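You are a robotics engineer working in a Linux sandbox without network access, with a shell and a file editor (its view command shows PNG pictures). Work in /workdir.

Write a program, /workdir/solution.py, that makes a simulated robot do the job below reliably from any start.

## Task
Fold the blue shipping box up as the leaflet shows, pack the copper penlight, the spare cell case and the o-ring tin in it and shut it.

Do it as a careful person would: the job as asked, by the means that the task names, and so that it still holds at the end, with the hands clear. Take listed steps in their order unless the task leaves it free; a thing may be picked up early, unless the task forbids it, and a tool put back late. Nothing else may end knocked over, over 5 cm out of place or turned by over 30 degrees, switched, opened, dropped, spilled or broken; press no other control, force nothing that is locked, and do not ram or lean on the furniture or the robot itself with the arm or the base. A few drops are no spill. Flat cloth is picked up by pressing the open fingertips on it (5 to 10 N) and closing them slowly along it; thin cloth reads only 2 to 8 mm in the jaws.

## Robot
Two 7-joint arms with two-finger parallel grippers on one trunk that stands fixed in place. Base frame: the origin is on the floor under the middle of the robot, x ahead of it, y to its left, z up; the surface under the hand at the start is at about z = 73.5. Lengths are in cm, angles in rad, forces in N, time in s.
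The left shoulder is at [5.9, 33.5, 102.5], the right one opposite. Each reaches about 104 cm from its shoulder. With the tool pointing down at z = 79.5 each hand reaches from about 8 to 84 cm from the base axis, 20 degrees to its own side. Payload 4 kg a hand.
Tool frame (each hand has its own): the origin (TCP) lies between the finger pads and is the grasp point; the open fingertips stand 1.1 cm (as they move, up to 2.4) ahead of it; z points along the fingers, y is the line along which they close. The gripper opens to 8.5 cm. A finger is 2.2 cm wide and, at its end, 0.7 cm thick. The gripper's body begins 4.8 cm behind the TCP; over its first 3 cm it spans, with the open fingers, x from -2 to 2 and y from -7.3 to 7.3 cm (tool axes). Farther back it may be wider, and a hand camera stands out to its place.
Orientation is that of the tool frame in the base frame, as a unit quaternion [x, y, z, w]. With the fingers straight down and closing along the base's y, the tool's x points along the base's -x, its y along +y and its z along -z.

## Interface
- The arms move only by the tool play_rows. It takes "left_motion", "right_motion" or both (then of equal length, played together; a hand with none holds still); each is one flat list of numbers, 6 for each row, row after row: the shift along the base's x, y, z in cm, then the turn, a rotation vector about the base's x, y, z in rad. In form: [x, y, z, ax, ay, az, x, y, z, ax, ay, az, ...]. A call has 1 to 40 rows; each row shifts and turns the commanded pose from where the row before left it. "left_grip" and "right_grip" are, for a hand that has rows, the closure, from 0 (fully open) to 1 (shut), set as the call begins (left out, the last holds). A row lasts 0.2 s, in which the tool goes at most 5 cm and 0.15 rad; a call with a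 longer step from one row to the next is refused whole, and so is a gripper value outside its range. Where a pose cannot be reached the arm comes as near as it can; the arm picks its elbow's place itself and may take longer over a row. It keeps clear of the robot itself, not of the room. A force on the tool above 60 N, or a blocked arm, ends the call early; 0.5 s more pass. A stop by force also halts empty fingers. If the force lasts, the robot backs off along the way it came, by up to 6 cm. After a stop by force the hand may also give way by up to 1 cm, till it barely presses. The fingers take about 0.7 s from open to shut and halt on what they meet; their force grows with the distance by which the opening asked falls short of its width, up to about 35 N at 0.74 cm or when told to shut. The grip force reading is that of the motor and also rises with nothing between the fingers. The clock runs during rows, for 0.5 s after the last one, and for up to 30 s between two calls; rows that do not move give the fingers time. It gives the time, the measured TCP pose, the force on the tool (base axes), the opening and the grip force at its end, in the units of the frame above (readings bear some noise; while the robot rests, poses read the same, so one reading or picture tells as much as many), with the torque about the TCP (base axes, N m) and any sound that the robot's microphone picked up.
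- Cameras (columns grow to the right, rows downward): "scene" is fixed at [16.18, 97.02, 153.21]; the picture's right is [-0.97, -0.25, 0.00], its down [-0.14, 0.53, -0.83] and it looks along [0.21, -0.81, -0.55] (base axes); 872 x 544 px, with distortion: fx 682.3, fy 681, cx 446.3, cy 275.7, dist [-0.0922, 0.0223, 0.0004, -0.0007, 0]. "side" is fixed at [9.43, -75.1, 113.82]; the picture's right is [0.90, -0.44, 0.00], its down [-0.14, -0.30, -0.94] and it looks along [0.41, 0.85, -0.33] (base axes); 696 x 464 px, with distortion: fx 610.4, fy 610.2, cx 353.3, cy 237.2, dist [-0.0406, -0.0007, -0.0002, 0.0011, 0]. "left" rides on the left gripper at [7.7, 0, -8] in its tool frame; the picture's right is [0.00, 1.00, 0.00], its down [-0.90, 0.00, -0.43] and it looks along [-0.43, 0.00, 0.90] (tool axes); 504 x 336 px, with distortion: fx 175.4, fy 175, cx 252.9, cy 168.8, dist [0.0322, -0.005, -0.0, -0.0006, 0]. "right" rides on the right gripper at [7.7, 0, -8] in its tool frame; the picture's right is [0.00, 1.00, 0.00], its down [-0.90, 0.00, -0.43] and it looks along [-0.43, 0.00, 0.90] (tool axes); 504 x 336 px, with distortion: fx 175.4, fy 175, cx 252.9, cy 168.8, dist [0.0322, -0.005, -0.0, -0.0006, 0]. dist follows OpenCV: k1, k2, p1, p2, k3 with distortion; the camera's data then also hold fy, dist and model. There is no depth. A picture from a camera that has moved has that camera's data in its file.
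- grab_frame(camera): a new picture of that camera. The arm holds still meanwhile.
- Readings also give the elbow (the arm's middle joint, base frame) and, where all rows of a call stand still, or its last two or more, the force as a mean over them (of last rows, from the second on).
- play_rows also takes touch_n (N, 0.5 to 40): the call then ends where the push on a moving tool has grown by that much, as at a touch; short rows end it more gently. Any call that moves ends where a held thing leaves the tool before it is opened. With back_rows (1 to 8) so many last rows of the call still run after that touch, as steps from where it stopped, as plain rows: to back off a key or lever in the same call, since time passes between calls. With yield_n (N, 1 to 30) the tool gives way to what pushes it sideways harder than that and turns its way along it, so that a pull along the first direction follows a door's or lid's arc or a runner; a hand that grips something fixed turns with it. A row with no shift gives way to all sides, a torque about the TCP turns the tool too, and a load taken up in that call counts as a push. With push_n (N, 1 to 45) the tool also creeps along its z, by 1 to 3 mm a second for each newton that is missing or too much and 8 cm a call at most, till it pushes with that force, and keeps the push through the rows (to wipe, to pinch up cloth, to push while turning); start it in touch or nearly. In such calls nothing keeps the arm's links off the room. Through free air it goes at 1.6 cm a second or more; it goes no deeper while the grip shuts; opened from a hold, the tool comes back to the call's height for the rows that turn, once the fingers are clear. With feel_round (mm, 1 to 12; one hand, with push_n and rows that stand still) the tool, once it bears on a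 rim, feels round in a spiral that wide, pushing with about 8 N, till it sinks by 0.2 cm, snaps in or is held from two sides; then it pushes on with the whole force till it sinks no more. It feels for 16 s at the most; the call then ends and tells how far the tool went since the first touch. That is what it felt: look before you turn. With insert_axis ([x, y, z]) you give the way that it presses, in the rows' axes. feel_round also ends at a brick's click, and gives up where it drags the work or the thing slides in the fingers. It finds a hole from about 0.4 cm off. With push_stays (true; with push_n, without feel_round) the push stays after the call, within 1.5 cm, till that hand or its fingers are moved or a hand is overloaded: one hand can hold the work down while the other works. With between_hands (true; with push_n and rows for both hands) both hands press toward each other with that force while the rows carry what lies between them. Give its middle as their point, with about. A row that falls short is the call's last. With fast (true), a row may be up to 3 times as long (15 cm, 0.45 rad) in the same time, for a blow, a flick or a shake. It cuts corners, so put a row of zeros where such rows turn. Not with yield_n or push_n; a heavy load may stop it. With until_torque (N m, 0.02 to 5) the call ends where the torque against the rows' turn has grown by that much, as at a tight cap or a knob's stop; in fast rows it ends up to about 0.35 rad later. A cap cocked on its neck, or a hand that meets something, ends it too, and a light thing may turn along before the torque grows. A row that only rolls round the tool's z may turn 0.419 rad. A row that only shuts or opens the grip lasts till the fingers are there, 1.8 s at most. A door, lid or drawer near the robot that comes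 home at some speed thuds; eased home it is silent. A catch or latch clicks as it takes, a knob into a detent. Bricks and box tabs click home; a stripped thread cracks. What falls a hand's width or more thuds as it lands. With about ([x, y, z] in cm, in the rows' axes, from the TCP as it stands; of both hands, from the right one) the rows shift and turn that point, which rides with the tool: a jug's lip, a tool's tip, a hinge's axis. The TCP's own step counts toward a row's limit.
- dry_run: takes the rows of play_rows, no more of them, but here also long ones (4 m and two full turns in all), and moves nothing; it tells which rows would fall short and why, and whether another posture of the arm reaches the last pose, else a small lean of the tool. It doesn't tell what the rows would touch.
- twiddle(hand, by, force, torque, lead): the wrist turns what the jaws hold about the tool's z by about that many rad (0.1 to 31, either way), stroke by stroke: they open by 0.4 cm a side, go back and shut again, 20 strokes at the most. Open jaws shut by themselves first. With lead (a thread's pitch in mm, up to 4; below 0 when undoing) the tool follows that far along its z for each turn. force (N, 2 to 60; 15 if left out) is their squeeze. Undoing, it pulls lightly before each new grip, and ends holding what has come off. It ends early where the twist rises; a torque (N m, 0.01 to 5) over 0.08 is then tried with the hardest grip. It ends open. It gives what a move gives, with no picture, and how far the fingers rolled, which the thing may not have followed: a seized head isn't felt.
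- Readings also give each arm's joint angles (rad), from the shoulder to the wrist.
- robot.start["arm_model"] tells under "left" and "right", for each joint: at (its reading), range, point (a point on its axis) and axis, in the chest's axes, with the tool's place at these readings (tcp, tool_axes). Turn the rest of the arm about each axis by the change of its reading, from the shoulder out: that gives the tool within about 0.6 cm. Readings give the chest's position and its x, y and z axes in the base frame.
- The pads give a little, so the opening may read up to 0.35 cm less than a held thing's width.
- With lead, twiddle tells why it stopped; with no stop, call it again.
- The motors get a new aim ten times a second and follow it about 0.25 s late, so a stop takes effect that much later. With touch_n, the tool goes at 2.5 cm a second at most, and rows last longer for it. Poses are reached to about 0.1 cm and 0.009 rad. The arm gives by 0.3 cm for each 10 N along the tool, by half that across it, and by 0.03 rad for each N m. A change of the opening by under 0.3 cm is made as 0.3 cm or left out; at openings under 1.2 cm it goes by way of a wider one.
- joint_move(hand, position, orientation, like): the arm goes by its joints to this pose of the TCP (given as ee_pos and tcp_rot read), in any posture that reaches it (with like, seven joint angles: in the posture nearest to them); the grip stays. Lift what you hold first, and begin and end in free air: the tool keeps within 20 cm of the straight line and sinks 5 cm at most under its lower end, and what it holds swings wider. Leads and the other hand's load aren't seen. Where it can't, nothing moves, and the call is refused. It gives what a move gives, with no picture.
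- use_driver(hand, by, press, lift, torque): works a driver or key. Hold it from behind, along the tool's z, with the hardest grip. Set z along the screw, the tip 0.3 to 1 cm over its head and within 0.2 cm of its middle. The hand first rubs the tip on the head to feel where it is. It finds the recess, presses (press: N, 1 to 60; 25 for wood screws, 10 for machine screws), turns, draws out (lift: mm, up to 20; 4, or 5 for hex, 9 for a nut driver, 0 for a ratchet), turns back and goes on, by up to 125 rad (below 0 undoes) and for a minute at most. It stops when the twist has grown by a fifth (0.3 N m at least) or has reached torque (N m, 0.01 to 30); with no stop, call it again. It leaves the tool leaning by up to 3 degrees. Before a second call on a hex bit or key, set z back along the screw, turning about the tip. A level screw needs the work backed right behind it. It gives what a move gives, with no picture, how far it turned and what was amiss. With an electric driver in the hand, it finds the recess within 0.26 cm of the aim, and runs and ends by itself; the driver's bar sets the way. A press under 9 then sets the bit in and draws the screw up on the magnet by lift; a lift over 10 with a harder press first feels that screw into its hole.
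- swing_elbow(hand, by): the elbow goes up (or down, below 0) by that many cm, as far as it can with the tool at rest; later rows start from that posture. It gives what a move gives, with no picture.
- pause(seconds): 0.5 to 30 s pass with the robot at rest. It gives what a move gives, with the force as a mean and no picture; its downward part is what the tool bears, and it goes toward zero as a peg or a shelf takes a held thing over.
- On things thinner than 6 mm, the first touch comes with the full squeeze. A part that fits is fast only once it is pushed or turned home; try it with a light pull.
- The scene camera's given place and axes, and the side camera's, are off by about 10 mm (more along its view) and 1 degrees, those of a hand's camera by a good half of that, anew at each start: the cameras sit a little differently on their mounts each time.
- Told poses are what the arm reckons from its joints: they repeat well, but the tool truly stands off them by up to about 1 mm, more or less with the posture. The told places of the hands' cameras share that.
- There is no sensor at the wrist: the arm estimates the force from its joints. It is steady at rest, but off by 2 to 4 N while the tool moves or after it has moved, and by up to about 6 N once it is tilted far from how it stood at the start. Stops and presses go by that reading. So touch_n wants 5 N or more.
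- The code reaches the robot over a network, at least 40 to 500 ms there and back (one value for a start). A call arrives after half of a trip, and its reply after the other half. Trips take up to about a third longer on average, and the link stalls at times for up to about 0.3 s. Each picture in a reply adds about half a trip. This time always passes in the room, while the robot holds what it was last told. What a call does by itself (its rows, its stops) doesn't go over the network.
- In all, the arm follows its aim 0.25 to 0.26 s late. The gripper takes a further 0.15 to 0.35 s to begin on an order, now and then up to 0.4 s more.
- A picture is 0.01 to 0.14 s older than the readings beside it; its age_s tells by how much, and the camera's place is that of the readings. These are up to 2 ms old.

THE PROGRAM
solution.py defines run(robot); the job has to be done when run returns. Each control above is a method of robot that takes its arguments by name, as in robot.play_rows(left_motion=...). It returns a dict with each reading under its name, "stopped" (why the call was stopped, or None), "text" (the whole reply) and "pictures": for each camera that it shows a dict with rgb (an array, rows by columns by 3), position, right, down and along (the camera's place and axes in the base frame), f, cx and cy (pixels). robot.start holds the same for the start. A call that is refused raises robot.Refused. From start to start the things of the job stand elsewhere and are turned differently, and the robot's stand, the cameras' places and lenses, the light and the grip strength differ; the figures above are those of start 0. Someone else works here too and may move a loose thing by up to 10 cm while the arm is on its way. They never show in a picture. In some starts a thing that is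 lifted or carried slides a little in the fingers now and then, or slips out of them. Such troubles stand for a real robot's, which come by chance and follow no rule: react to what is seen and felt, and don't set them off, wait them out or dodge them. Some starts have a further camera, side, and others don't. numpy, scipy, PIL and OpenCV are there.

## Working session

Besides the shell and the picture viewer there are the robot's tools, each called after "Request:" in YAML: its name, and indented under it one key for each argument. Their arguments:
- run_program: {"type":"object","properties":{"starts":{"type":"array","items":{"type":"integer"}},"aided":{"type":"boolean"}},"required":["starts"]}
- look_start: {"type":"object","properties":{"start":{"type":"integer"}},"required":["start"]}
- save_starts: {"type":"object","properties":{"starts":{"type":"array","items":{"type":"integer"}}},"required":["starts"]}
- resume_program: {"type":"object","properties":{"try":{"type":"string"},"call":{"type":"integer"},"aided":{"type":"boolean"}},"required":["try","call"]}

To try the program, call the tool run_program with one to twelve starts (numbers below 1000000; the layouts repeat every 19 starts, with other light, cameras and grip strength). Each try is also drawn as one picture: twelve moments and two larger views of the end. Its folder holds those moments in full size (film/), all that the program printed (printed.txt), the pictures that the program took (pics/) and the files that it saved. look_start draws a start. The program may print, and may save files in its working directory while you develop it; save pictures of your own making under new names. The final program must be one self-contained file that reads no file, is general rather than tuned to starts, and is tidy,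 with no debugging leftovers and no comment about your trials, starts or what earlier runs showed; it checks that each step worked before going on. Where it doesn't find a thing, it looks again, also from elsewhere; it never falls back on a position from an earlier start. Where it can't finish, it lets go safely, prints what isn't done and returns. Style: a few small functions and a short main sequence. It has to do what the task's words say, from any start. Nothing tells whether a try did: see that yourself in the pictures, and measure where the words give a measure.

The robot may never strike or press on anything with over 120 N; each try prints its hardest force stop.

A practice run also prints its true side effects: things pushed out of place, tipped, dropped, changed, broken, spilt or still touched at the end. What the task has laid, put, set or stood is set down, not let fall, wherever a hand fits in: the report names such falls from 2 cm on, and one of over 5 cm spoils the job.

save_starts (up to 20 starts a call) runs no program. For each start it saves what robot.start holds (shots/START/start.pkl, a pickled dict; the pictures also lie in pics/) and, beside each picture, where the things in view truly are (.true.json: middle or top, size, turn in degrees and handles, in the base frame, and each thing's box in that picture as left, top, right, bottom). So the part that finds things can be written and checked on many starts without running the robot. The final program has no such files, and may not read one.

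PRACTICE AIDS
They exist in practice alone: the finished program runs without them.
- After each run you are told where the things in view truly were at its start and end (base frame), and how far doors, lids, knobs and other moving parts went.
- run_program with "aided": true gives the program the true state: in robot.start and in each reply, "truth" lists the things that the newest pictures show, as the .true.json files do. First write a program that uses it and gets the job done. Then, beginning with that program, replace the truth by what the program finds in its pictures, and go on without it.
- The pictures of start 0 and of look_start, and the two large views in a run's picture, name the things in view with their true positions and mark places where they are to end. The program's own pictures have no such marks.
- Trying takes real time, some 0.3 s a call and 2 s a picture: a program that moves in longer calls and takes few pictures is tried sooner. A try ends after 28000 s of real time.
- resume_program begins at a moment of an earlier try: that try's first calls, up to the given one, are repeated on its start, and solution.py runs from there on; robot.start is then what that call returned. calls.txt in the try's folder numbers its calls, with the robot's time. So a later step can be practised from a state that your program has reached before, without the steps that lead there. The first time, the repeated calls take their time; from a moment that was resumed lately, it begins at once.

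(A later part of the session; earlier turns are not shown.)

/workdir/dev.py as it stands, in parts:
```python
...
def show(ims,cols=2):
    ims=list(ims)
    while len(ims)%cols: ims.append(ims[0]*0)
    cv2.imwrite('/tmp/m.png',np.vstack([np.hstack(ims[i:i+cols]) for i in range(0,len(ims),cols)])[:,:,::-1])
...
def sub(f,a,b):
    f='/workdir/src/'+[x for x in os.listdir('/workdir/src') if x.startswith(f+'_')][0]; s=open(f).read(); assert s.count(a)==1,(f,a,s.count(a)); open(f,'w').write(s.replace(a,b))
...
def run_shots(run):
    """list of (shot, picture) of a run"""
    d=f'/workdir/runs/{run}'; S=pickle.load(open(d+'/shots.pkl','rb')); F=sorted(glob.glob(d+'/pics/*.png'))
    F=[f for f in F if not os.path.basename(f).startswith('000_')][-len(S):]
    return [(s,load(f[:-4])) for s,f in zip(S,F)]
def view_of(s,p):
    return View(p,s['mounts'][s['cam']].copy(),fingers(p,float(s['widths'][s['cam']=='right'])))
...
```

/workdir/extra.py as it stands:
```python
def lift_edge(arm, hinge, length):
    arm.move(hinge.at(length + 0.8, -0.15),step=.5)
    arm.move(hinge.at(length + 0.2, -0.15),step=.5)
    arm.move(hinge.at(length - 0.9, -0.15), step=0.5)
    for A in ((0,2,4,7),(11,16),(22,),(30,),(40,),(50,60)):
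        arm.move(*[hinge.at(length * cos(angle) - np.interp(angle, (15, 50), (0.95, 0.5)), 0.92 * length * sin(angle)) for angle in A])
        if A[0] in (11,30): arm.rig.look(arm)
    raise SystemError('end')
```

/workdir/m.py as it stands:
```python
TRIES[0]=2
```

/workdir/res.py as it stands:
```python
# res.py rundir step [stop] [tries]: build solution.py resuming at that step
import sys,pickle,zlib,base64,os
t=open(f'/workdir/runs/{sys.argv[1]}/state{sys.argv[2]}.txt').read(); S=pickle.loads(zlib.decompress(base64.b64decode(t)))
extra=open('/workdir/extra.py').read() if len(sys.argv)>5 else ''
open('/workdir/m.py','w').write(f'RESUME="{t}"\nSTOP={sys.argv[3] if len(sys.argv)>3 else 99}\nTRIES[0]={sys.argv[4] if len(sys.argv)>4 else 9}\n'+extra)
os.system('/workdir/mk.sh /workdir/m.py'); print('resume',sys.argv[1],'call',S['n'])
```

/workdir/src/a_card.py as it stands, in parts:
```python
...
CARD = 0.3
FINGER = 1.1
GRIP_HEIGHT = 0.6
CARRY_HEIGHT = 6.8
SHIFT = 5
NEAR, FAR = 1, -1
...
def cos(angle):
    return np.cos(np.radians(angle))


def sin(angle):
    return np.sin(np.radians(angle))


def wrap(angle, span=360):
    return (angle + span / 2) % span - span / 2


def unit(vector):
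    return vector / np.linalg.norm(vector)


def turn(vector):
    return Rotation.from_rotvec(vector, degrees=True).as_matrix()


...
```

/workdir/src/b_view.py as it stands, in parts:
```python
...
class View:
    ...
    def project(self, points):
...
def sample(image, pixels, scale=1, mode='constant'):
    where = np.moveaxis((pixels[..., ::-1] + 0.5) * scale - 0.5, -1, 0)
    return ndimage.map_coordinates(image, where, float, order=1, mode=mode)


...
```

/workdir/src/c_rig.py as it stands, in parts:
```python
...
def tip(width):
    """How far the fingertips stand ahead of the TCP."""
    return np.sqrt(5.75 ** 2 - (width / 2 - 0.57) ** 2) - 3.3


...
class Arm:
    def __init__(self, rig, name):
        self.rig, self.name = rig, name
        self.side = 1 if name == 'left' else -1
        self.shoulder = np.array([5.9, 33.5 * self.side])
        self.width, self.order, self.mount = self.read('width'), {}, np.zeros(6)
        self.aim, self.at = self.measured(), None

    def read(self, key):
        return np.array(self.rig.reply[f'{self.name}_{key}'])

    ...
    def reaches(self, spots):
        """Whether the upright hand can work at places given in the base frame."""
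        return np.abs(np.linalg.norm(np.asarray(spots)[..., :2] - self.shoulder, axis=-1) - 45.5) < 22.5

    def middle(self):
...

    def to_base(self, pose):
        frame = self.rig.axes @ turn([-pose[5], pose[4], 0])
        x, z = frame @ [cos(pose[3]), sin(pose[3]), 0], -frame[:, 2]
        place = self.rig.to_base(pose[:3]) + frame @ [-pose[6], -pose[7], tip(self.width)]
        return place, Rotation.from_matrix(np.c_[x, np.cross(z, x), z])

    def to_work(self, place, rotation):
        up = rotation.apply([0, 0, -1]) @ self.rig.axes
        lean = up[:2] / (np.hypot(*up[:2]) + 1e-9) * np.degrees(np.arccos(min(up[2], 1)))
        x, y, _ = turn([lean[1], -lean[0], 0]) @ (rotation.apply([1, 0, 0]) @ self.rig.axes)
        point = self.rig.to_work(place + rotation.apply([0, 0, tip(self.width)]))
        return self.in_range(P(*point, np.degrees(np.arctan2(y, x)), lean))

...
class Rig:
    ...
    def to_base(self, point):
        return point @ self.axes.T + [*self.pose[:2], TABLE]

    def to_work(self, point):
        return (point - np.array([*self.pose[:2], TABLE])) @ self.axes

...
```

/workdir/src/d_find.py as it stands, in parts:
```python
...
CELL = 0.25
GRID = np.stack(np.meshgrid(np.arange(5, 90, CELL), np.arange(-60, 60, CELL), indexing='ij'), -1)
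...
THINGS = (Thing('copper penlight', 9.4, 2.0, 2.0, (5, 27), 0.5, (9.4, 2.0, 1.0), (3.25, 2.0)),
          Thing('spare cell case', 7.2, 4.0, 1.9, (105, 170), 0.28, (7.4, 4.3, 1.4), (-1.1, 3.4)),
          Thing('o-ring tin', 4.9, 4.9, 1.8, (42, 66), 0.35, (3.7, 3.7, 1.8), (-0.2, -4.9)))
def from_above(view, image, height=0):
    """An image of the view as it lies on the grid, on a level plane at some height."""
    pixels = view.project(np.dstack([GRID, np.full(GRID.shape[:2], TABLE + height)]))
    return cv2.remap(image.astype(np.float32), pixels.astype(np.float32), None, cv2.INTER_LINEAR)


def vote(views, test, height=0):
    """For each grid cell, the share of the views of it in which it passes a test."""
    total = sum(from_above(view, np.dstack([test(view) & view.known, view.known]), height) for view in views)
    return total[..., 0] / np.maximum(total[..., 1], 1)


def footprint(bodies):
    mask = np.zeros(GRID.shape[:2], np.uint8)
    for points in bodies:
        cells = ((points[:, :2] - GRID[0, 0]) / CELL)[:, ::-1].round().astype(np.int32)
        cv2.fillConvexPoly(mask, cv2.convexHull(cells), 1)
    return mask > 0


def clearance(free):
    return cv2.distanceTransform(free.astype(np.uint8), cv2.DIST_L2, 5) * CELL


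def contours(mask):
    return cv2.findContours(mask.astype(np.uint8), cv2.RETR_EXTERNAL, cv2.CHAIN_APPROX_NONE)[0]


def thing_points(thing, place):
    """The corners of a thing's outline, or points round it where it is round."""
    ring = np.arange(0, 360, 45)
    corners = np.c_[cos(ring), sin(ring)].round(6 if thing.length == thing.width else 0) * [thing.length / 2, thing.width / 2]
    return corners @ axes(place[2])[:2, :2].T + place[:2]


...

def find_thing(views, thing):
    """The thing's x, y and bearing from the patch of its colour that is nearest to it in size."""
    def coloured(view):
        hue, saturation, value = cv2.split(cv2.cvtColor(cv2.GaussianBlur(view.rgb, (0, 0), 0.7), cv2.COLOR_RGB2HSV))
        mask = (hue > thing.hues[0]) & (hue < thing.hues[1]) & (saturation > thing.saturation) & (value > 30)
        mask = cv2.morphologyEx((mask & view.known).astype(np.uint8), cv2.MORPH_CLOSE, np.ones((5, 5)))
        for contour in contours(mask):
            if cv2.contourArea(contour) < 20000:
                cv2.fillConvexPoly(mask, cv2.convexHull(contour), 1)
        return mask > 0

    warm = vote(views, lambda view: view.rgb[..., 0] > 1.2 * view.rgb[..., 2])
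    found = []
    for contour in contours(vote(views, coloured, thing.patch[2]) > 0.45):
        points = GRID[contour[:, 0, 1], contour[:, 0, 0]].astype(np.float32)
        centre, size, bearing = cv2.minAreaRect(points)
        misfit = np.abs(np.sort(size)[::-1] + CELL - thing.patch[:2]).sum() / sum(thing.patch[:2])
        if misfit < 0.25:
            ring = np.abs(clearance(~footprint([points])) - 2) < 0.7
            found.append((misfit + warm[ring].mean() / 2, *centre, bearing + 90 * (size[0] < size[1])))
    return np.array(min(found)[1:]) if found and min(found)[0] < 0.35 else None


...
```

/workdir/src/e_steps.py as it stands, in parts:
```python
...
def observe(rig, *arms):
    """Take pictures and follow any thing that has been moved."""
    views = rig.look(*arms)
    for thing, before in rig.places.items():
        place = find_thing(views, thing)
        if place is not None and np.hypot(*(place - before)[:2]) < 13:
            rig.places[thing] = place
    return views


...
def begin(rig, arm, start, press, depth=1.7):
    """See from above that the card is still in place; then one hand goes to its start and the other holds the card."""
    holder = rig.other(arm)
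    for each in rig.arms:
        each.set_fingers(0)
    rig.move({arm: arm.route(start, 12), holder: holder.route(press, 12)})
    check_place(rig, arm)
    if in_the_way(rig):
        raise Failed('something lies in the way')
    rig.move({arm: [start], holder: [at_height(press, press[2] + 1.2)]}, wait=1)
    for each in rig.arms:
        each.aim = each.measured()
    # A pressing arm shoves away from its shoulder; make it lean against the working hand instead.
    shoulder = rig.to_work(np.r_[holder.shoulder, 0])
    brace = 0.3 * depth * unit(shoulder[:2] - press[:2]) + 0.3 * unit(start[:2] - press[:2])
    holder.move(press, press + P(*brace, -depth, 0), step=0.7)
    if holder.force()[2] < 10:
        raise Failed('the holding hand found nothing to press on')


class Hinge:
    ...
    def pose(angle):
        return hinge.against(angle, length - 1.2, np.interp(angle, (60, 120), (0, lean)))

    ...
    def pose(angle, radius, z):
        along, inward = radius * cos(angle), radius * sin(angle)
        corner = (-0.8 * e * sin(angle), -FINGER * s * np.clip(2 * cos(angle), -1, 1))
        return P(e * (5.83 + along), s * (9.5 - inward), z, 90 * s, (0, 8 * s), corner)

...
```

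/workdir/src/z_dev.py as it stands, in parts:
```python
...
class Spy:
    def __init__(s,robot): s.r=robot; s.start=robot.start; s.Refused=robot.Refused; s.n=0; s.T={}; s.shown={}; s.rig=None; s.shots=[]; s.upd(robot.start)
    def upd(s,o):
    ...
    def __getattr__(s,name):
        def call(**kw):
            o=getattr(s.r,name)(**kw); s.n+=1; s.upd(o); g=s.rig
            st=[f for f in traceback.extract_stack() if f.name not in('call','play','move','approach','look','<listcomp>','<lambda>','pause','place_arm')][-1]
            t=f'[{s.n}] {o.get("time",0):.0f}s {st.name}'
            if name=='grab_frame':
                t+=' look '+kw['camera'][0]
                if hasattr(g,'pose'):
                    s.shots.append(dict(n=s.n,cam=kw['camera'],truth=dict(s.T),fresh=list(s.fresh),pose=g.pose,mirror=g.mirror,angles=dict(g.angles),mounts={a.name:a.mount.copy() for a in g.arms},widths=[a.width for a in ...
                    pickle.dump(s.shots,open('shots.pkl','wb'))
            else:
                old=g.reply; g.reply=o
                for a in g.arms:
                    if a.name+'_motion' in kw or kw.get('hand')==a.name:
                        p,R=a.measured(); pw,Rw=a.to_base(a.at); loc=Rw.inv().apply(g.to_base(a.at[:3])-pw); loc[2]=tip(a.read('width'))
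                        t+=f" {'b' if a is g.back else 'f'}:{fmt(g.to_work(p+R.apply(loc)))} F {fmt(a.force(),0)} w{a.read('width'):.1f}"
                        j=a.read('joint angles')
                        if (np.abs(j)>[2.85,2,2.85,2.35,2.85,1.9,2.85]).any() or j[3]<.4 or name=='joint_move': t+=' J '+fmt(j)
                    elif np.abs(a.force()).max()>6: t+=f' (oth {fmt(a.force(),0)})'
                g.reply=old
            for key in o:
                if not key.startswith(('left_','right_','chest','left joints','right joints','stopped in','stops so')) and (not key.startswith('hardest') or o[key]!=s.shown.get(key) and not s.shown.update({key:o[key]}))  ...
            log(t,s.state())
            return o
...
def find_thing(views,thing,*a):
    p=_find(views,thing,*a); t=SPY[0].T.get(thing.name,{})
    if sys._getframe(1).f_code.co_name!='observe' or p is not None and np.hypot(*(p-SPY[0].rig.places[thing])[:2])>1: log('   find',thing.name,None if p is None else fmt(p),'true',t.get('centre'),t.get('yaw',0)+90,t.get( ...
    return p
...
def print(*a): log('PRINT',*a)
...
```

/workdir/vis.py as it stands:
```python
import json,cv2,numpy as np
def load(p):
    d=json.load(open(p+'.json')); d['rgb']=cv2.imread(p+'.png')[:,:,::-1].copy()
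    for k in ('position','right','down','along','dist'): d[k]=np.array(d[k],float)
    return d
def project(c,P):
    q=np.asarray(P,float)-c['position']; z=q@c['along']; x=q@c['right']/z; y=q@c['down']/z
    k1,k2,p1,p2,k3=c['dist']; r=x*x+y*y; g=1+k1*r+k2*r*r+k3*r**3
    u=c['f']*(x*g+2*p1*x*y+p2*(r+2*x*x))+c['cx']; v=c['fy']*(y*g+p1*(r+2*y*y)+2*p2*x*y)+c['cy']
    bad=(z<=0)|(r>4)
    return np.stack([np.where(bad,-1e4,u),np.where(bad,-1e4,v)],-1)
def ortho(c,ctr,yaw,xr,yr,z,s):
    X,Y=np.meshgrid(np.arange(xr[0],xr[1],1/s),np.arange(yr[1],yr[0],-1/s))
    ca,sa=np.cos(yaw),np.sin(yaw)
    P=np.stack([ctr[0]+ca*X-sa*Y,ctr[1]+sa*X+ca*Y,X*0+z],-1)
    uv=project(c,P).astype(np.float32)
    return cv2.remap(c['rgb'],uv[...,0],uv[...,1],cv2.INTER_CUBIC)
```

```bash
cd /workdir && ls runs/048_start27 runs/048_start27/film; sed -n 38,44p runs/048_start27/calls.txt | cut -c1-300; python3 -c "
import pickle;s=pickle.load(open('shots/0/start.pkl','rb'))
import pprint;pprint.pprint(s['arm_model'],width=200)"
```

```text
runs/048_start27:
calls.txt
film
film.png
log.txt
pics
printed.txt
shots.pkl
solution.py
state1.txt
state2.txt
state3.txt

runs/048_start27/film:
00_0s.png
01_12s.png
02_30s.png
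03_46s.png
04_63s.png
05_76s.png
06_93s.png
07_107s.png
08_132s.png
09_151s.png
10_179s.png
11_194s.png
38 64.7 s play_rows
39 66.4 s play_rows
40 68.3 s play_rows
41 71.0 s play_rows
42 72.6 s play_rows
43 75.7 s play_rows
44 76.0 s grab_frame
{'left': {'at': [-0.23335, 0.45536, -0.68242, 1.5687, 0.29793, 1.22208, 2.64086],
          'axis': [[0.0, 0.0, -1.0], [-0.2312, 0.9729, 0.0], [0.4278, 0.1017, 0.8981], [0.3716, 0.886, -0.2773], [0.8248, -0.4522, -0.3394], [0.4803, 0.8771, -0.0013], [0.0015, -0.0023, -1.0]],
          'point': [[6.0, 33.0, -12.84], [5.88, 33.52, 0.0], [14.73, 36.28, 18.89], [23.49, 37.86, 37.97], [40.45, 27.87, 31.07], [49.18, 23.06, 27.47], [49.19, 23.01, 10.73]],
          'range': [[-3.05433, 3.05433], [-2.19911, 2.19911], [-3.05433, 3.05433], [0.03491, 2.53073], [-3.05433, 3.05433], [-2.04204, 2.04204], [-3.05433, 3.05433]],
          'slides': [False, False, False, False, False, False, False],
          'tcp': [49.22, 22.97, -3.48],
          'tool_axes': [[-1.0, 0.0002, -0.0015], [0.0002, 1.0, -0.0023], [0.0015, -0.0023, -1.0]]},
 'right': {'at': [-0.46077, 0.54978, -1.1109, 1.48248, 0.49463, 1.41319, 2.47313],
           'axis': [[0.0, 0.0, 1.0], [0.4447, 0.8957, 0.0], [-0.468, 0.2324, -0.8526], [-0.487, 0.7373, 0.4682], [-0.7758, -0.6114, 0.1559], [-0.6191, 0.7853, -0.0008], [-0.0014, -0.0001, 1.0]],
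           'point': [[6.0, -33.0, -12.84], [5.76, -33.48, 0.0], [15.32, -38.94, 17.94], [24.86, -43.36, 36.17], [40.72, -30.15, 33.22], [48.93, -23.65, 31.57], [48.94, -23.64, 14.83]],
           'range': [[-3.05433, 3.05433], [-2.19911, 2.19911], [-3.05433, 3.05433], [0.03491, 2.53073], [-3.05433, 3.05433], [-2.04204, 2.04204], [-3.05433, 3.05433]],
           'slides': [False, False, False, False, False, False, False],
           'tcp': [48.96, -23.64, 0.62],
           'tool_axes': [[-1.0, 0.0008, -0.0014], [0.0008, 1.0, 0.0001], [0.0014, 0.0001, -1.0]]}}
```

```bash
cd /workdir && cat t5.py t7.py; python3 t5.py 048_start27 -32 -35 -80 -44
```

```text
from dev import *
ims=[]
for arg in sys.argv[1:]:
    if '_' in arg: L=run_shots(arg); continue
    for s,p in L:
        if s['n']==abs(int(arg)):
            if int(arg)<0: ims.append(cv2.resize(p['rgb'],None,fx=1.3,fy=1.3,interpolation=cv2.INTER_CUBIC)); continue
            v=view_of(s,p); pose,ang=true_state(s) if s['truth'] else (s['pose'],s['angles']); ims.append(cv2.resize(overlay(v,card_points(pose,ang,s['mirror'])),(655,437),interpolation=cv2.INTER_AREA))
show(ims,min(3,len(ims)))
from dev import *
for run in sys.argv[1:]:
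  for s,p in run_shots(run):
    if not s['truth']: continue
    v=view_of(s,p); out=[]; t0=time.process_time()
    for th in THINGS:
        t=s['truth'].get(th.name); inside=t and t['centre'][2]>74.6
        f=find_thing([v],th,CARD if inside else 0)
        if f is not None: out.append(f"{th.name[:6]} {f[:2]-t['centre'][:2]} {wrap(f[2]-t['yaw']-90,180):.0f}")
        elif th.name in s['fresh']: out.append(th.name[:6]+' miss')
    print(s['n'],s['cam'][0],s['stack'][-3:-1],*out,f'{time.process_time()-t0:.1f}')
```

View /tmp/m.png

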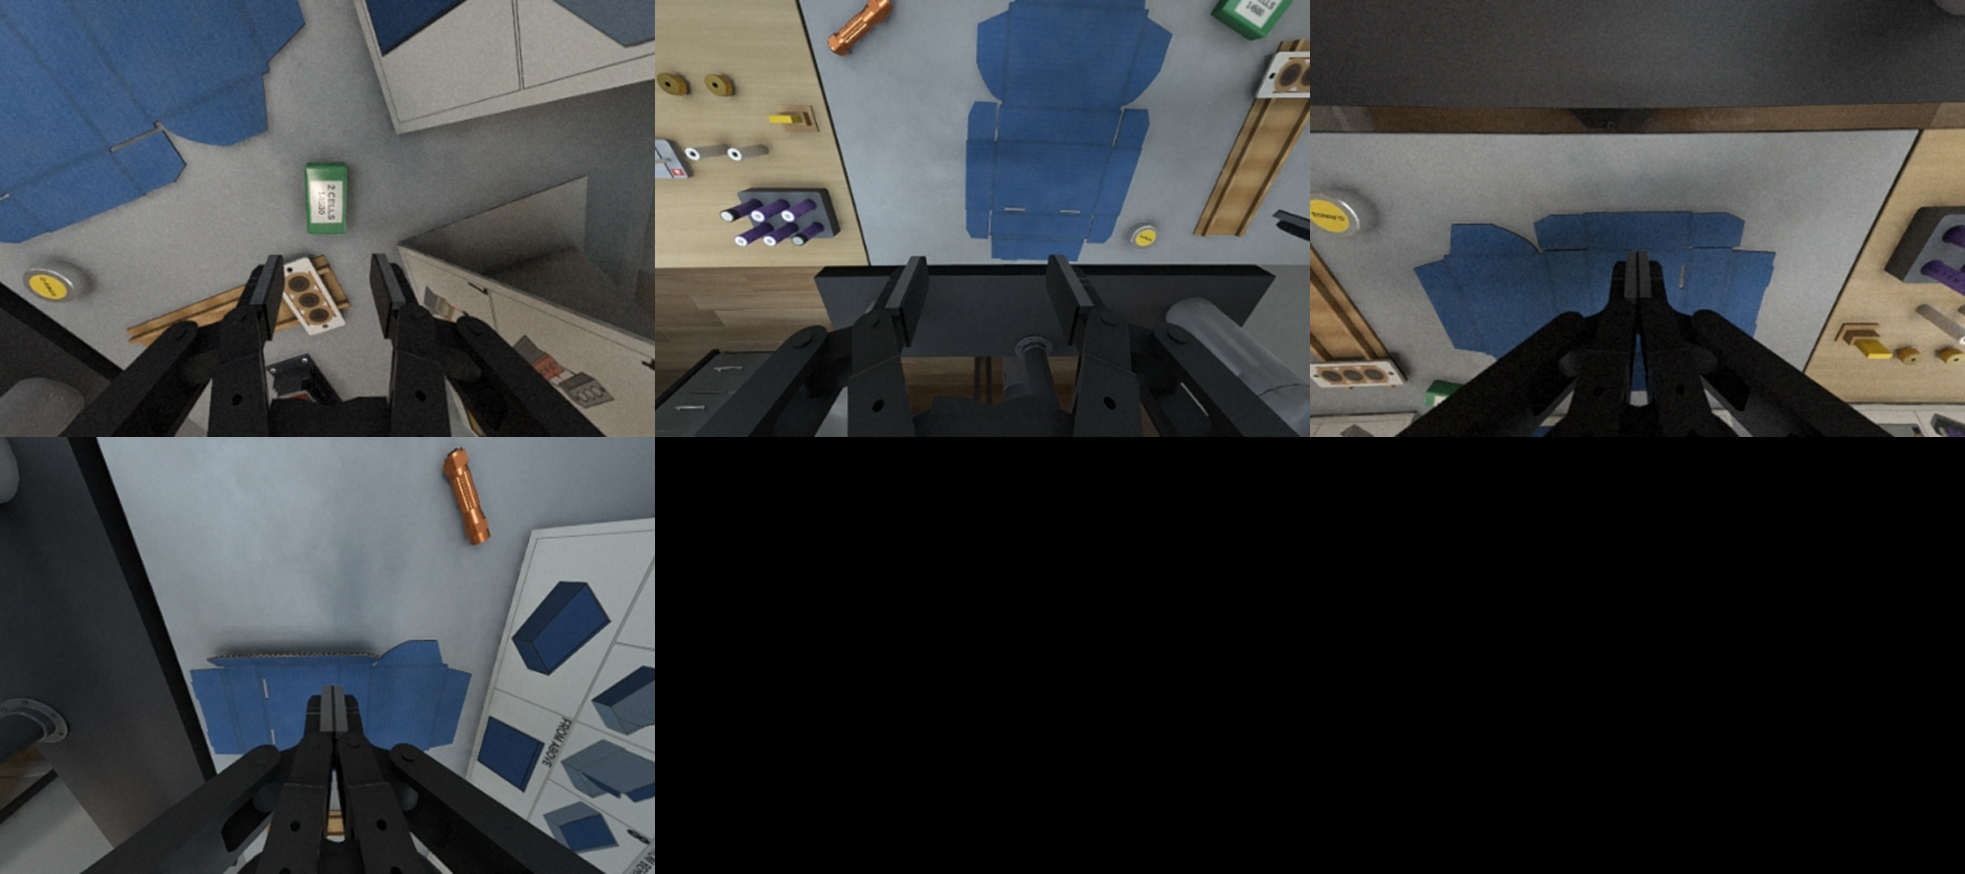

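```bash
cd /workdir && cat > /tmp/a.py <<'E'
import sys; sys.path.insert(0,'/workdir')
from dev import *
s,p=[x for x in run_shots('048_start27') if x[0]['n']==32][0]
view=view_of(s,p); thing=THINGS[1]
hue, saturation, value = cv2.split(cv2.cvtColor(cv2.GaussianBlur(view.rgb, (0, 0), 0.7), cv2.COLOR_RGB2HSV))
mask = (hue > thing.hues[0]) & (hue < thing.hues[1]) & (saturation > thing.saturation) & (value > 30)
a=p['rgb'].copy(); b=a.copy(); b[mask]=(255,0,255); b[~view.known]=b[~view.known]//2+np.array([100,0,0],np.uint8)
show([cv2.resize(x[100:220,190:310],None,fx=4,fy=4,interpolation=0) for x in (a,b)])
print(find_thing([view],thing))
E
python3 /tmp/a.py
```

```text
None
```

View /tmp/m.png

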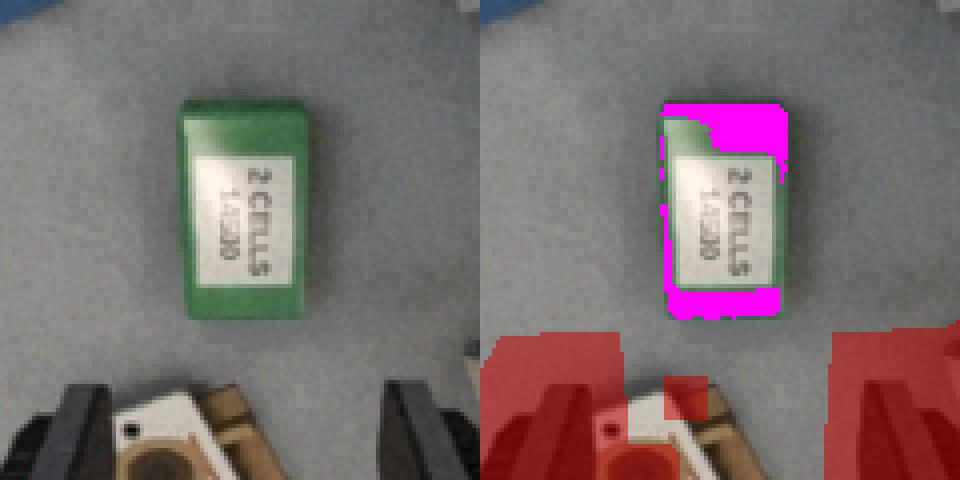

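```bash
cd /workdir && cat > t7.py <<'E'
from dev import *
def evaluate(runs,fns,verbose=False):
  R={k:{th.name:[] for th in THINGS} for k in fns}
  for run in runs:
    try: L=run_shots(run)
    except Exception as e: continue
    for s,p in L:
        if not s['truth'] or 'survey' in s['stack']: continue
        v=view_of(s,p)
        for th in THINGS:
            t=s['truth'].get(th.name)
            if not t: continue
            pts=thing_points(th,np.array([*t['centre'][:2],t['yaw']+90])); pts=np.c_[pts,np.full(8,t['centre'][2])]
            vis=sample(v.known[3:-3,3:-3],v.project(pts)-3).min()>.9 and th.name in s['fresh']
            for k,fn in fns.items():
                f=fn([v],th)
                e=None if f is None else (np.hypot(*(f[:2]-t['centre'][:2])),abs(wrap(f[2]-t['yaw']-90,180))*(th.length>th.width))
                R[k][th.name].append((vis,e,run[:3],s['n']))
  for k in fns:
    for n,L in R[k].items():
        E=np.array([e for v,e,*_ in L if e])
        print(k,n[:6],'vis',sum(v for v,*_ in L),'miss',sum(v and e is None for v,e,*_ in L),'found',len(E),'med',np.median(E,0),'>0.7:',(E[:,0]>.7).sum(),'>3:',(E[:,0]>3).sum(),'ang>8:',(E[:,1]>8).sum())
        if verbose: print('   miss',[x[2:] for x in L if x[0] and x[1] is None][:14],'bad',[(*x[2:],round(x[1][0],1)) for x in L if x[1] and x[1][0]>.7][:10])
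if __name__=='__main__': evaluate(sys.argv[1:],{'now':find_thing},True)
E
cat > /tmp/a.py <<'E'
import sys; sys.path.insert(0,'/workdir')
from t7 import *
def find2(views, thing, levels=(1,0.6)):
    def coloured(view, least):
        hue, saturation, value = cv2.split(cv2.cvtColor(cv2.GaussianBlur(view.rgb, (0, 0), 0.7), cv2.COLOR_RGB2HSV))
        mask = (hue > thing.hues[0]) & (hue < thing.hues[1]) & (saturation > least) & (value > 30)
        mask = cv2.morphologyEx((mask & view.known).astype(np.uint8), cv2.MORPH_CLOSE, np.ones((5, 5)))
        for contour in contours(mask):
            if cv2.contourArea(contour) < 20000:
                cv2.fillConvexPoly(mask, cv2.convexHull(contour), 1)
        return mask > 0
    seen = clearance(sum(from_above(view, view.known, thing.patch[2]) for view in views) > 0.5)
    warm = vote(views, lambda view: view.rgb[..., 0] > 1.2 * view.rgb[..., 2])
    found = []
    for share in levels:
      for contour in contours(vote(views, partial(coloured,least=share*thing.saturation), thing.patch[2]) > 0.45):
        cells=contour[:, 0, 1], contour[:, 0, 0]
        points = GRID[cells].astype(np.float32)
        centre, size, bearing = cv2.minAreaRect(points)
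        misfit = np.abs(np.sort(size)[::-1] + CELL - thing.patch[:2]).sum() / sum(thing.patch[:2])
        if misfit < 0.25 and (seen[cells]<0.4).mean()<0.1:
            ring = np.abs(clearance(~footprint([points])) - 2) < 0.7
            found.append((misfit + warm[ring].mean() / 2, *centre, bearing + 90 * (size[0] < size[1])))
    return np.array(min(found)[1:]) if found and min(found)[0] < 0.35 else None
runs=[os.path.basename(os.path.dirname(f)) for f in sorted(glob.glob('/workdir/runs/*/shots.pkl'))]
print(runs)
evaluate(runs,{'now':find_thing,'edge':lambda v,t:find2(v,t,(1,)),'low':lambda v,t:find2(v,t,(.65,)),'both':find2},True)
E
time python3 /tmp/a.py
```

```text
['034_start22', '034_start24', '036_start26', '037_start26', '038_start26', '040_start26', '041_start26', '042_start26', '043_start26', '044_start26', '045_start26', '046_start26', '047_start26', '048_start27', '048_start41']
now copper vis 70 miss 4 found 84 med [0.3  0.46] >0.7: 6 >3: 0 ang>8: 0
   miss [('046', 249), ('047', 270), ('048', 78), ('048', 84)] bad [('034', 4, np.float64(1.1)), ('034', 4, np.float64(2.2)), ('034', 9, np.float64(0.8)), ('034', 10, np.float64(1.5)), ('038', 42, np.float64(0.7)), ('048', 23, np.float64(0.7))]
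now spare  vis 55 miss 7 found 64 med [0.26 0.62] >0.7: 11 >3: 0 ang>8: 5
   miss [('034', 10), ('034', 3), ('046', 249), ('048', 32), ('048', 91), ('048', 97), ('048', 75)] bad [('034', 4, np.float64(1.2)), ('034', 9, np.float64(0.9)), ('034', 4, np.float64(1.6)), ('034', 7, np.float64(1.2)), ('034', 9, np.float64(0.8)), ('040', 74, np.float64(1.8)), ('040', 110, np.float64(2.6)), ('040', 143, np.float64(1.9)), ('048', 35, np.float64(1.2)), ('048', 80, np.float64(2.7))]
now o-ring vis 72 miss 3 found 83 med [0.19 0.  ] >0.7: 6 >3: 0 ang>8: 0
   miss [('046', 229), ('046', 245), ('047', 270)] bad [('034', 9, np.float64(1.0)), ('034', 10, np.float64(1.0)), ('034', 3, np.float64(1.0)), ('034', 4, np.float64(0.8)), ('046', 248, np.float64(0.9)), ('048', 12, np.float64(0.8))]
edge copper vis 70 miss 6 found 68 med [0.27 0.46] >0.7: 3 >3: 0 ang>8: 0
   miss [('034', 10), ('046', 249), ('046', 259), ('047', 270), ('048', 78), ('048', 84)] bad [('034', 4, np.float64(1.1)), ('034', 4, np.float64(2.2)), ('034', 9, np.float64(0.8))]
edge spare  vis 55 miss 8 found 53 med [0.25 0.4 ] >0.7: 6 >3: 0 ang>8: 0
   miss [('034', 10), ('034', 3), ('038', 23), ('046', 249), ('048', 32), ('048', 91), ('048', 97), ('048', 75)] bad [('034', 4, np.float64(1.2)), ('034', 9, np.float64(0.9)), ('034', 4, np.float64(1.6)), ('034', 7, np.float64(1.2)), ('034', 9, np.float64(0.8)), ('048', 82, np.float64(2.3))]
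edge o-ring vis 72 miss 3 found 76 med [0.18 0.  ] >0.7: 4 >3: 0 ang>8: 0
   miss [('046', 229), ('046', 245), ('047', 270)] bad [('034', 9, np.float64(1.0)), ('034', 3, np.float64(1.0)), ('034', 4, np.float64(0.8)), ('046', 248, np.float64(0.9))]
low copper vis 70 miss 14 found 60 med [0.24 0.46] >0.7: 3 >3: 0 ang>8: 0
   miss [('034', 10), ('040', 74), ('040', 110), ('040', 143), ('044', 163), ('044', 175), ('044', 187), ('046', 249), ('046', 259), ('047', 270), ('048', 78), ('048', 82), ('048', 84), ('048', 88)] bad [('034', 4, np.float64(1.0)), ('034', 4, np.float64(2.2)), ('034', 9, np.float64(0.7))]
low spare  vis 55 miss 8 found 52 med [0.23 0.4 ] >0.7: 7 >3: 0 ang>8: 0
   miss [('034', 3), ('034', 10), ('038', 23), ('048', 91), ('048', 94), ('048', 97), ('048', 100), ('048', 75)] bad [('034', 4, np.float64(1.0)), ('034', 9, np.float64(0.8)), ('034', 4, np.float64(1.5)), ('034', 7, np.float64(1.2)), ('034', 9, np.float64(0.8)), ('046', 249, np.float64(1.5)), ('048', 82, np.float64(2.3))]
low o-ring vis 72 miss 2 found 74 med [0.21 0.  ] >0.7: 5 >3: 0 ang>8: 0
   miss [('046', 245), ('047', 270)] bad [('034', 9, np.float64(1.2)), ('034', 3, np.float64(1.0)), ('034', 4, np.float64(0.8)), ('046', 229, np.float64(1.0)), ('046', 248, np.float64(0.9))]
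both copper vis 70 miss 6 found 68 med [0.27 0.46] >0.7: 3 >3: 0 ang>8: 0
   miss [('034', 10), ('046', 249), ('046', 259), ('047', 270), ('048', 78), ('048', 84)] bad [('034', 4, np.float64(1.1)), ('034', 4, np.float64(2.2)), ('034', 9, np.float64(0.8))]
both spare  vis 55 miss 4 found 57 med [0.26 0.4 ] >0.7: 7 >3: 0 ang>8: 0
   miss [('038', 23), ('048', 91), ('048', 97), ('048', 75)] bad [('034', 4, np.float64(1.2)), ('034', 9, np.float64(0.9)), ('034', 4, np.float64(1.6)), ('034', 7, np.float64(1.2)), ('034', 9, np.float64(0.8)), ('046', 249, np.float64(1.5)), ('048', 82, np.float64(2.3))]
both o-ring vis 72 miss 2 found 77 med [0.22 0.  ] >0.7: 5 >3: 0 ang>8: 0
   miss [('046', 245), ('047', 270)] bad [('034', 9, np.float64(1.2)), ('034', 3, np.float64(1.0)), ('034', 4, np.float64(0.8)), ('046', 229, np.float64(1.0)), ('046', 248, np.float64(0.9))]
real	0m57.498s
user	1m0.950s
sys	0m3.533s
```

```bash
cd /workdir && python3 t5.py 046_start26 -245 -248 -249 -259 047_start26 -270 038_start26 -23
```

```text
(no output)
```

View /tmp/m.png

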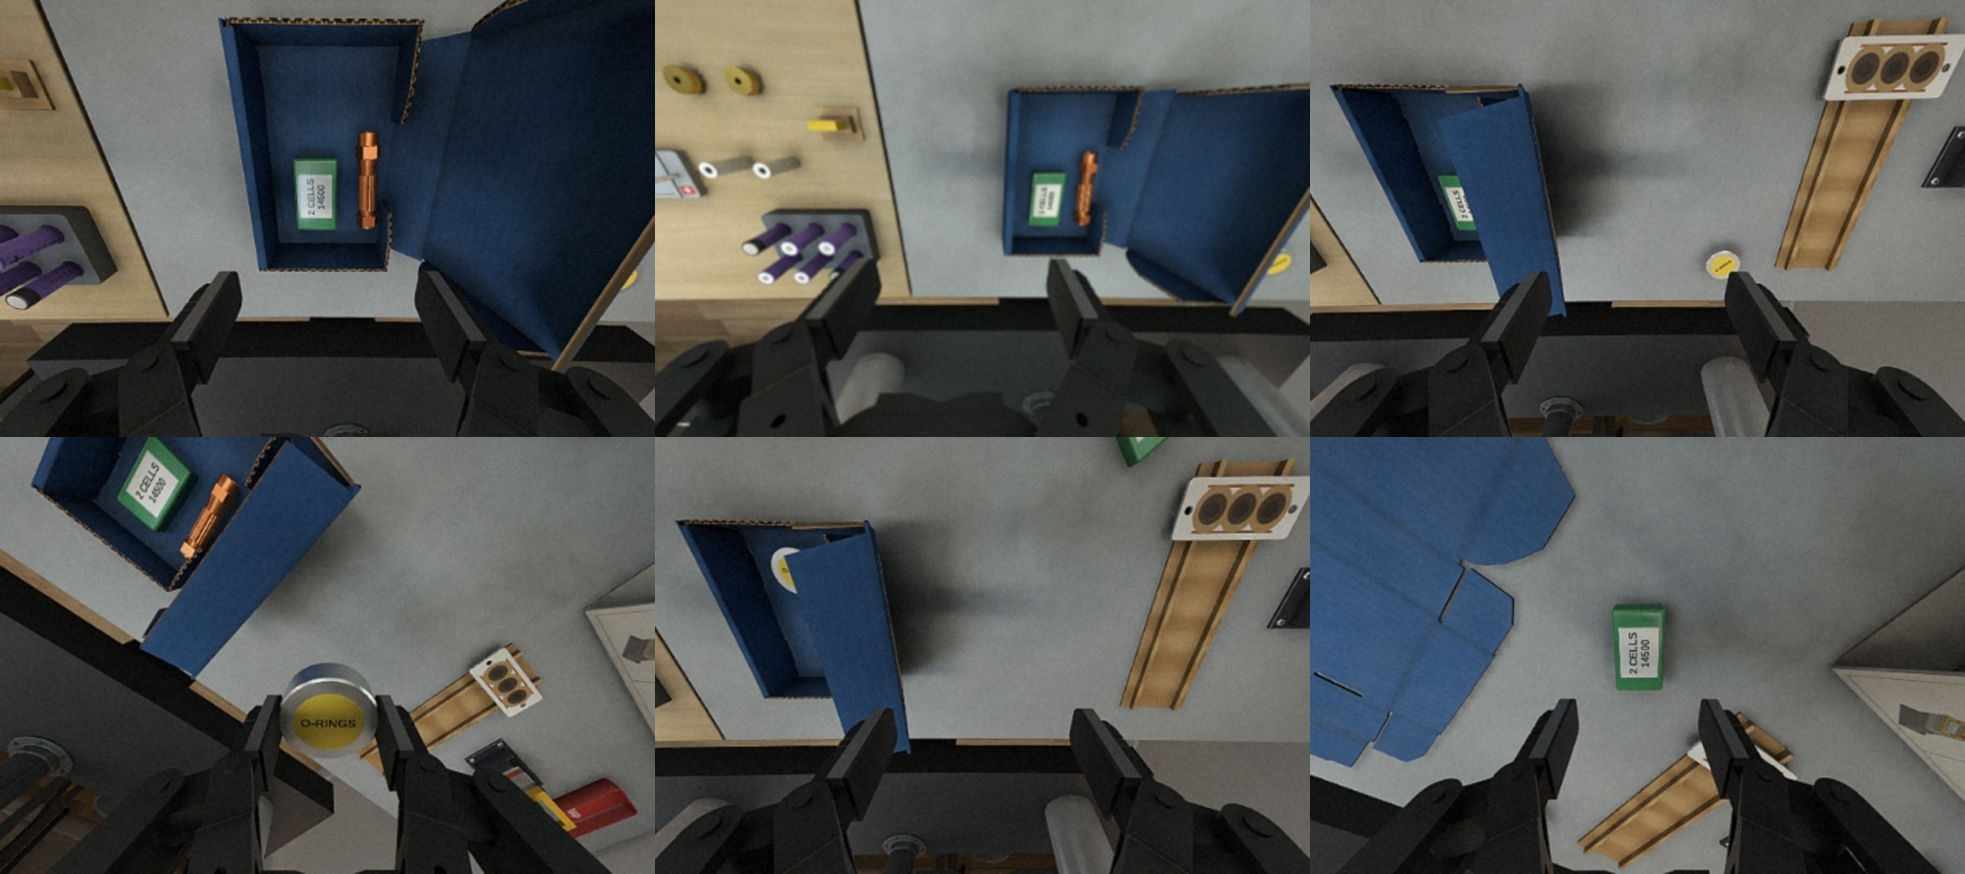

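```bash
cd /workdir && python3 - <<'E'
from dev import *
sub('d','''def find_thing(views, thing):
    """The thing's x, y and bearing from the patch of its colour that is nearest to it in size."""
    def coloured(view):
        hue, saturation, value = cv2.split(cv2.cvtColor(cv2.GaussianBlur(view.rgb, (0, 0), 0.7), cv2.COLOR_RGB2HSV))
        mask = (hue > thing.hues[0]) & (hue < thing.hues[1]) & (saturation > thing.saturation) & (value > 30)
        mask = cv2.morphologyEx((mask & view.known).astype(np.uint8), cv2.MORPH_CLOSE, np.ones((5, 5)))
        for contour in contours(mask):
            if cv2.contourArea(contour) < 20000:
                cv2.fillConvexPoly(mask, cv2.convexHull(contour), 1)
        return mask > 0

    warm = vote(views, lambda view: view.rgb[..., 0] > 1.2 * view.rgb[..., 2])
    found = []
    for contour in contours(vote(views, coloured, thing.patch[2]) > 0.45):
        points = GRID[contour[:, 0, 1], contour[:, 0, 0]].astype(np.float32)
        centre, size, bearing = cv2.minAreaRect(points)
        misfit = np.abs(np.sort(size)[::-1] + CELL - thing.patch[:2]).sum() / sum(thing.patch[:2])
        if misfit < 0.25:
            ring = np.abs(clearance(~footprint([points])) - 2) < 0.7
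            found.append((misfit + warm[ring].mean() / 2, *centre, bearing + 90 * (size[0] < size[1])))
    return np.array(min(found)[1:]) if found and min(found)[0] < 0.35 else None
''','''def coloured(hues, least, view):
    """Pixels of a colour, with labels and glints amid them filled in."""
    hue, saturation, value = cv2.split(cv2.cvtColor(cv2.GaussianBlur(view.rgb, (0, 0), 0.7), cv2.COLOR_RGB2HSV))
    mask = (hue > hues[0]) & (hue < hues[1]) & (saturation > least) & (value > 30)
    mask = cv2.morphologyEx((mask & view.known).astype(np.uint8), cv2.MORPH_CLOSE, np.ones((5, 5)))
    for contour in contours(mask):
        if cv2.contourArea(contour) < 20000:
            cv2.fillConvexPoly(mask, cv2.convexHull(contour), 1)
    return mask > 0


def find_thing(views, thing, tolerance=0.25):
    """The thing's x, y and bearing from the patch of its colour that is nearest to it in size."""
    warm = vote(views, lambda view: view.rgb[..., 0] > 1.2 * view.rgb[..., 2])
    found = []
    for least in (thing.saturation, 0.6 * thing.saturation):
        for contour in contours(vote(views, partial(coloured, thing.hues, least), thing.patch[2]) > 0.45):
            points = GRID[contour[:, 0, 1], contour[:, 0, 0]].astype(np.float32)
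            centre, size, bearing = cv2.minAreaRect(points)
            misfit = np.abs(np.sort(size)[::-1] + CELL - thing.patch[:2]).sum() / sum(thing.patch[:2])
            if misfit < tolerance:
                ring = np.abs(clearance(~footprint([points])) - 2) < 0.7
                found.append((misfit + warm[ring].mean() / 2, *centre, bearing + 90 * (size[0] < size[1])))
    return np.array(min(found)[1:]) if found and min(found)[0] < 0.35 else None
''')
E
cat > /tmp/a.py <<'E'
import sys; sys.path.insert(0,'/workdir')
from t7 import *
runs=[os.path.basename(os.path.dirname(f)) for f in sorted(glob.glob('/workdir/runs/*/shots.pkl'))][2:]
evaluate(runs,{str(k):partial(find_thing,tolerance=k) for k in (.25,.14,.1)},True)
E
time python3 /tmp/a.py | sed 's/np.float64//g'
```

```text
0.25 copper vis 61 miss 4 found 75 med [0.27 0.57] >0.7: 4 >3: 0 ang>8: 0
   miss [('046', 249), ('047', 270), ('048', 78), ('048', 84)] bad [('038', 42, (0.7)), ('040', 97, (0.7)), ('048', 23, (0.7)), ('048', 58, (1.9))]
0.25 spare  vis 46 miss 3 found 62 med [0.26 0.76] >0.7: 10 >3: 0 ang>8: 8
   miss [('048', 91), ('048', 97), ('048', 75)] bad [('037', 39, (2.0)), ('040', 74, (1.7)), ('040', 110, (2.6)), ('040', 143, (2.6)), ('046', 187, (2.8)), ('046', 249, (1.5)), ('048', 35, (1.3)), ('048', 80, (2.7)), ('048', 82, (2.3)), ('048', 88, (2.5))]
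0.25 o-ring vis 63 miss 2 found 74 med [0.21 0.  ] >0.7: 3 >3: 0 ang>8: 0
   miss [('046', 245), ('047', 270)] bad [('046', 229, (1.0)), ('046', 248, (0.9)), ('048', 12, (0.8))]
0.14 copper vis 61 miss 14 found 63 med [0.27 0.47] >0.7: 2 >3: 0 ang>8: 0
   miss [('040', 74), ('040', 110), ('040', 143), ('041', 162), ('041', 174), ('044', 163), ('044', 175), ('046', 249), ('047', 270), ('048', 89), ('048', 78), ('048', 82), ('048', 84), ('048', 88)] bad [('038', 42, (0.7)), ('040', 97, (0.7))]
0.14 spare  vis 46 miss 8 found 48 med [0.2 0.5] >0.7: 0 >3: 0 ang>8: 0
   miss [('040', 85), ('040', 114), ('046', 249), ('048', 91), ('048', 94), ('048', 97), ('048', 100), ('048', 75)] bad []
0.14 o-ring vis 63 miss 3 found 71 med [0.2 0. ] >0.7: 1 >3: 0 ang>8: 0
   miss [('046', 229), ('046', 245), ('047', 270)] bad [('046', 248, (0.9))]
0.1 copper vis 61 miss 18 found 56 med [0.24 0.46] >0.7: 0 >3: 0 ang>8: 0
   miss [('040', 74), ('040', 110), ('040', 126), ('040', 139), ('040', 143), ('041', 162), ('041', 174), ('044', 163), ('044', 175), ('044', 187), ('046', 175), ('046', 249), ('047', 270), ('048', 89)] bad []
0.1 spare  vis 46 miss 14 found 39 med [0.16 0.4 ] >0.7: 0 >3: 0 ang>8: 0
   miss [('040', 85), ('040', 114), ('041', 162), ('041', 174), ('044', 175), ('044', 187), ('046', 189), ('046', 201), ('046', 249), ('048', 91), ('048', 94), ('048', 97), ('048', 100), ('048', 75)] bad []
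0.1 o-ring vis 63 miss 4 found 70 med [0.2 0. ] >0.7: 0 >3: 0 ang>8: 0
   miss [('046', 229), ('046', 245), ('046', 248), ('047', 270)] bad []
real	0m43.181s
user	0m46.429s
sys	0m2.691s
```

```bash
cd /workdir && python3 - <<'E'
from dev import *
sub('e',"place = find_thing(views, thing)\n        if place is not None and","place = find_thing(views, thing, tolerance=0.14)\n        if place is not None and")
sub('c','''        return np.abs(np.linalg.norm(np.asarray(spots)[..., :2] - self.shoulder, axis=-1) - 45.5) < 22.5
''','''        distance = np.linalg.norm(np.asarray(spots)[..., :2] - self.shoulder[:2], axis=-1)
        return (distance > REACH[0]) & (distance < REACH[1] - 2)

    def elbow_out(self):
        """How far the elbow stands outside the upright plane through shoulder and hand."""
        return (self.read('elbow') - self.shoulder) @ unit(np.cross([0, 0, self.side], self.aim[0] - self.shoulder))
''')
sub('c',"np.array([5.9, 33.5 * self.side])","np.array([5.9, 33.5 * self.side, 102.5])")
sub('c','''    def to_base(self, pose):
        frame = self.rig.axes @ turn([-pose[5], pose[4], 0])
        x, z = frame @ [cos(pose[3]), sin(pose[3]), 0], -frame[:, 2]
        place = self.rig.to_base(pose[:3]) + frame @ [-pose[6], -pose[7], tip(self.width)]
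        return place, Rotation.from_matrix(np.c_[x, np.cross(z, x), z])
''','''    def to_base(self, pose):
        """The TCP's place and rotation; the hand leans further where that keeps the wrist in reach."""
        point, frame = self.rig.to_base(pose[:3]), self.rig.axes @ turn([-pose[5], pose[4], 0])
        wrist = point + HAND * frame[:, 2] - self.shoulder
        missing = np.clip(np.linalg.norm(wrist), *REACH) * unit(wrist) - wrist
        frame = turn(np.degrees(np.cross(frame[:, 2], missing) / HAND)) @ frame
        x, z = frame @ [cos(pose[3]), sin(pose[3]), 0], -frame[:, 2]
        return point + frame @ [-pose[6], -pose[7], tip(self.width)], Rotation.from_matrix(np.c_[x, np.cross(z, x), z])
''')
sub('e',"rig.to_work(np.r_[holder.shoulder, 0])","rig.to_work(holder.shoulder)")
sub('a',"FINGER = 1.1\n","FINGER = 1.1\nHAND = 33\nREACH = 25.5, 70.5\n")
sub('z','''w{a.read('width'):.1f}"''','''w{a.read('width'):.1f} e{a.elbow_out():.0f}"''')
sub('z','''(not key.startswith('hardest') or o[key]!=s.shown.get(key) and not s.shown.update({key:o[key]}))''','''(not key.startswith('hardest') or o[key]!=s.hard.get(key) and not s.hard.update({key:o[key]}))''')
sub('z',"s.shown={};","s.shown={}; s.hard={};")
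E
grep -n "hardest" runs/048_start27/log.txt | head -3 | cut -c1-400; python3 res.py 048_start27 1 3 1
```

```text
53:[42] 73s crease f:0.56,-9.06,4.26 F 1,-2,-0 w0.0 (oth -2,3,9) !! stopped: stopped in row 5 (left hand): the arm was blocked (forearm on the other arm); the commanded pose is now the measured one !! hardest press of base, trunk or arm so far: 47 N | box -0.1,0.2 0 fS=90
55:[43] 76s stand_back f:4.11,-14.94,19.93 F 2,-2,0 w0.0 b:5.72,14.72,20.03 F -2,-0,1 w0.0 !! hardest press of base, trunk or arm so far: 47 N | box -0.0,2.2 -2 fS=47
61:[46] 82s pick_up b:-9.87,15.94,9.00 F 0,-1,1 w7.1 J 0.60,0.28,-0.07,2.38,0.03,0.49,-0.18 !! hardest press of base, trunk or arm so far: 47 N | box -0.1,-0.1 0
resume 048_start27 call 10
```

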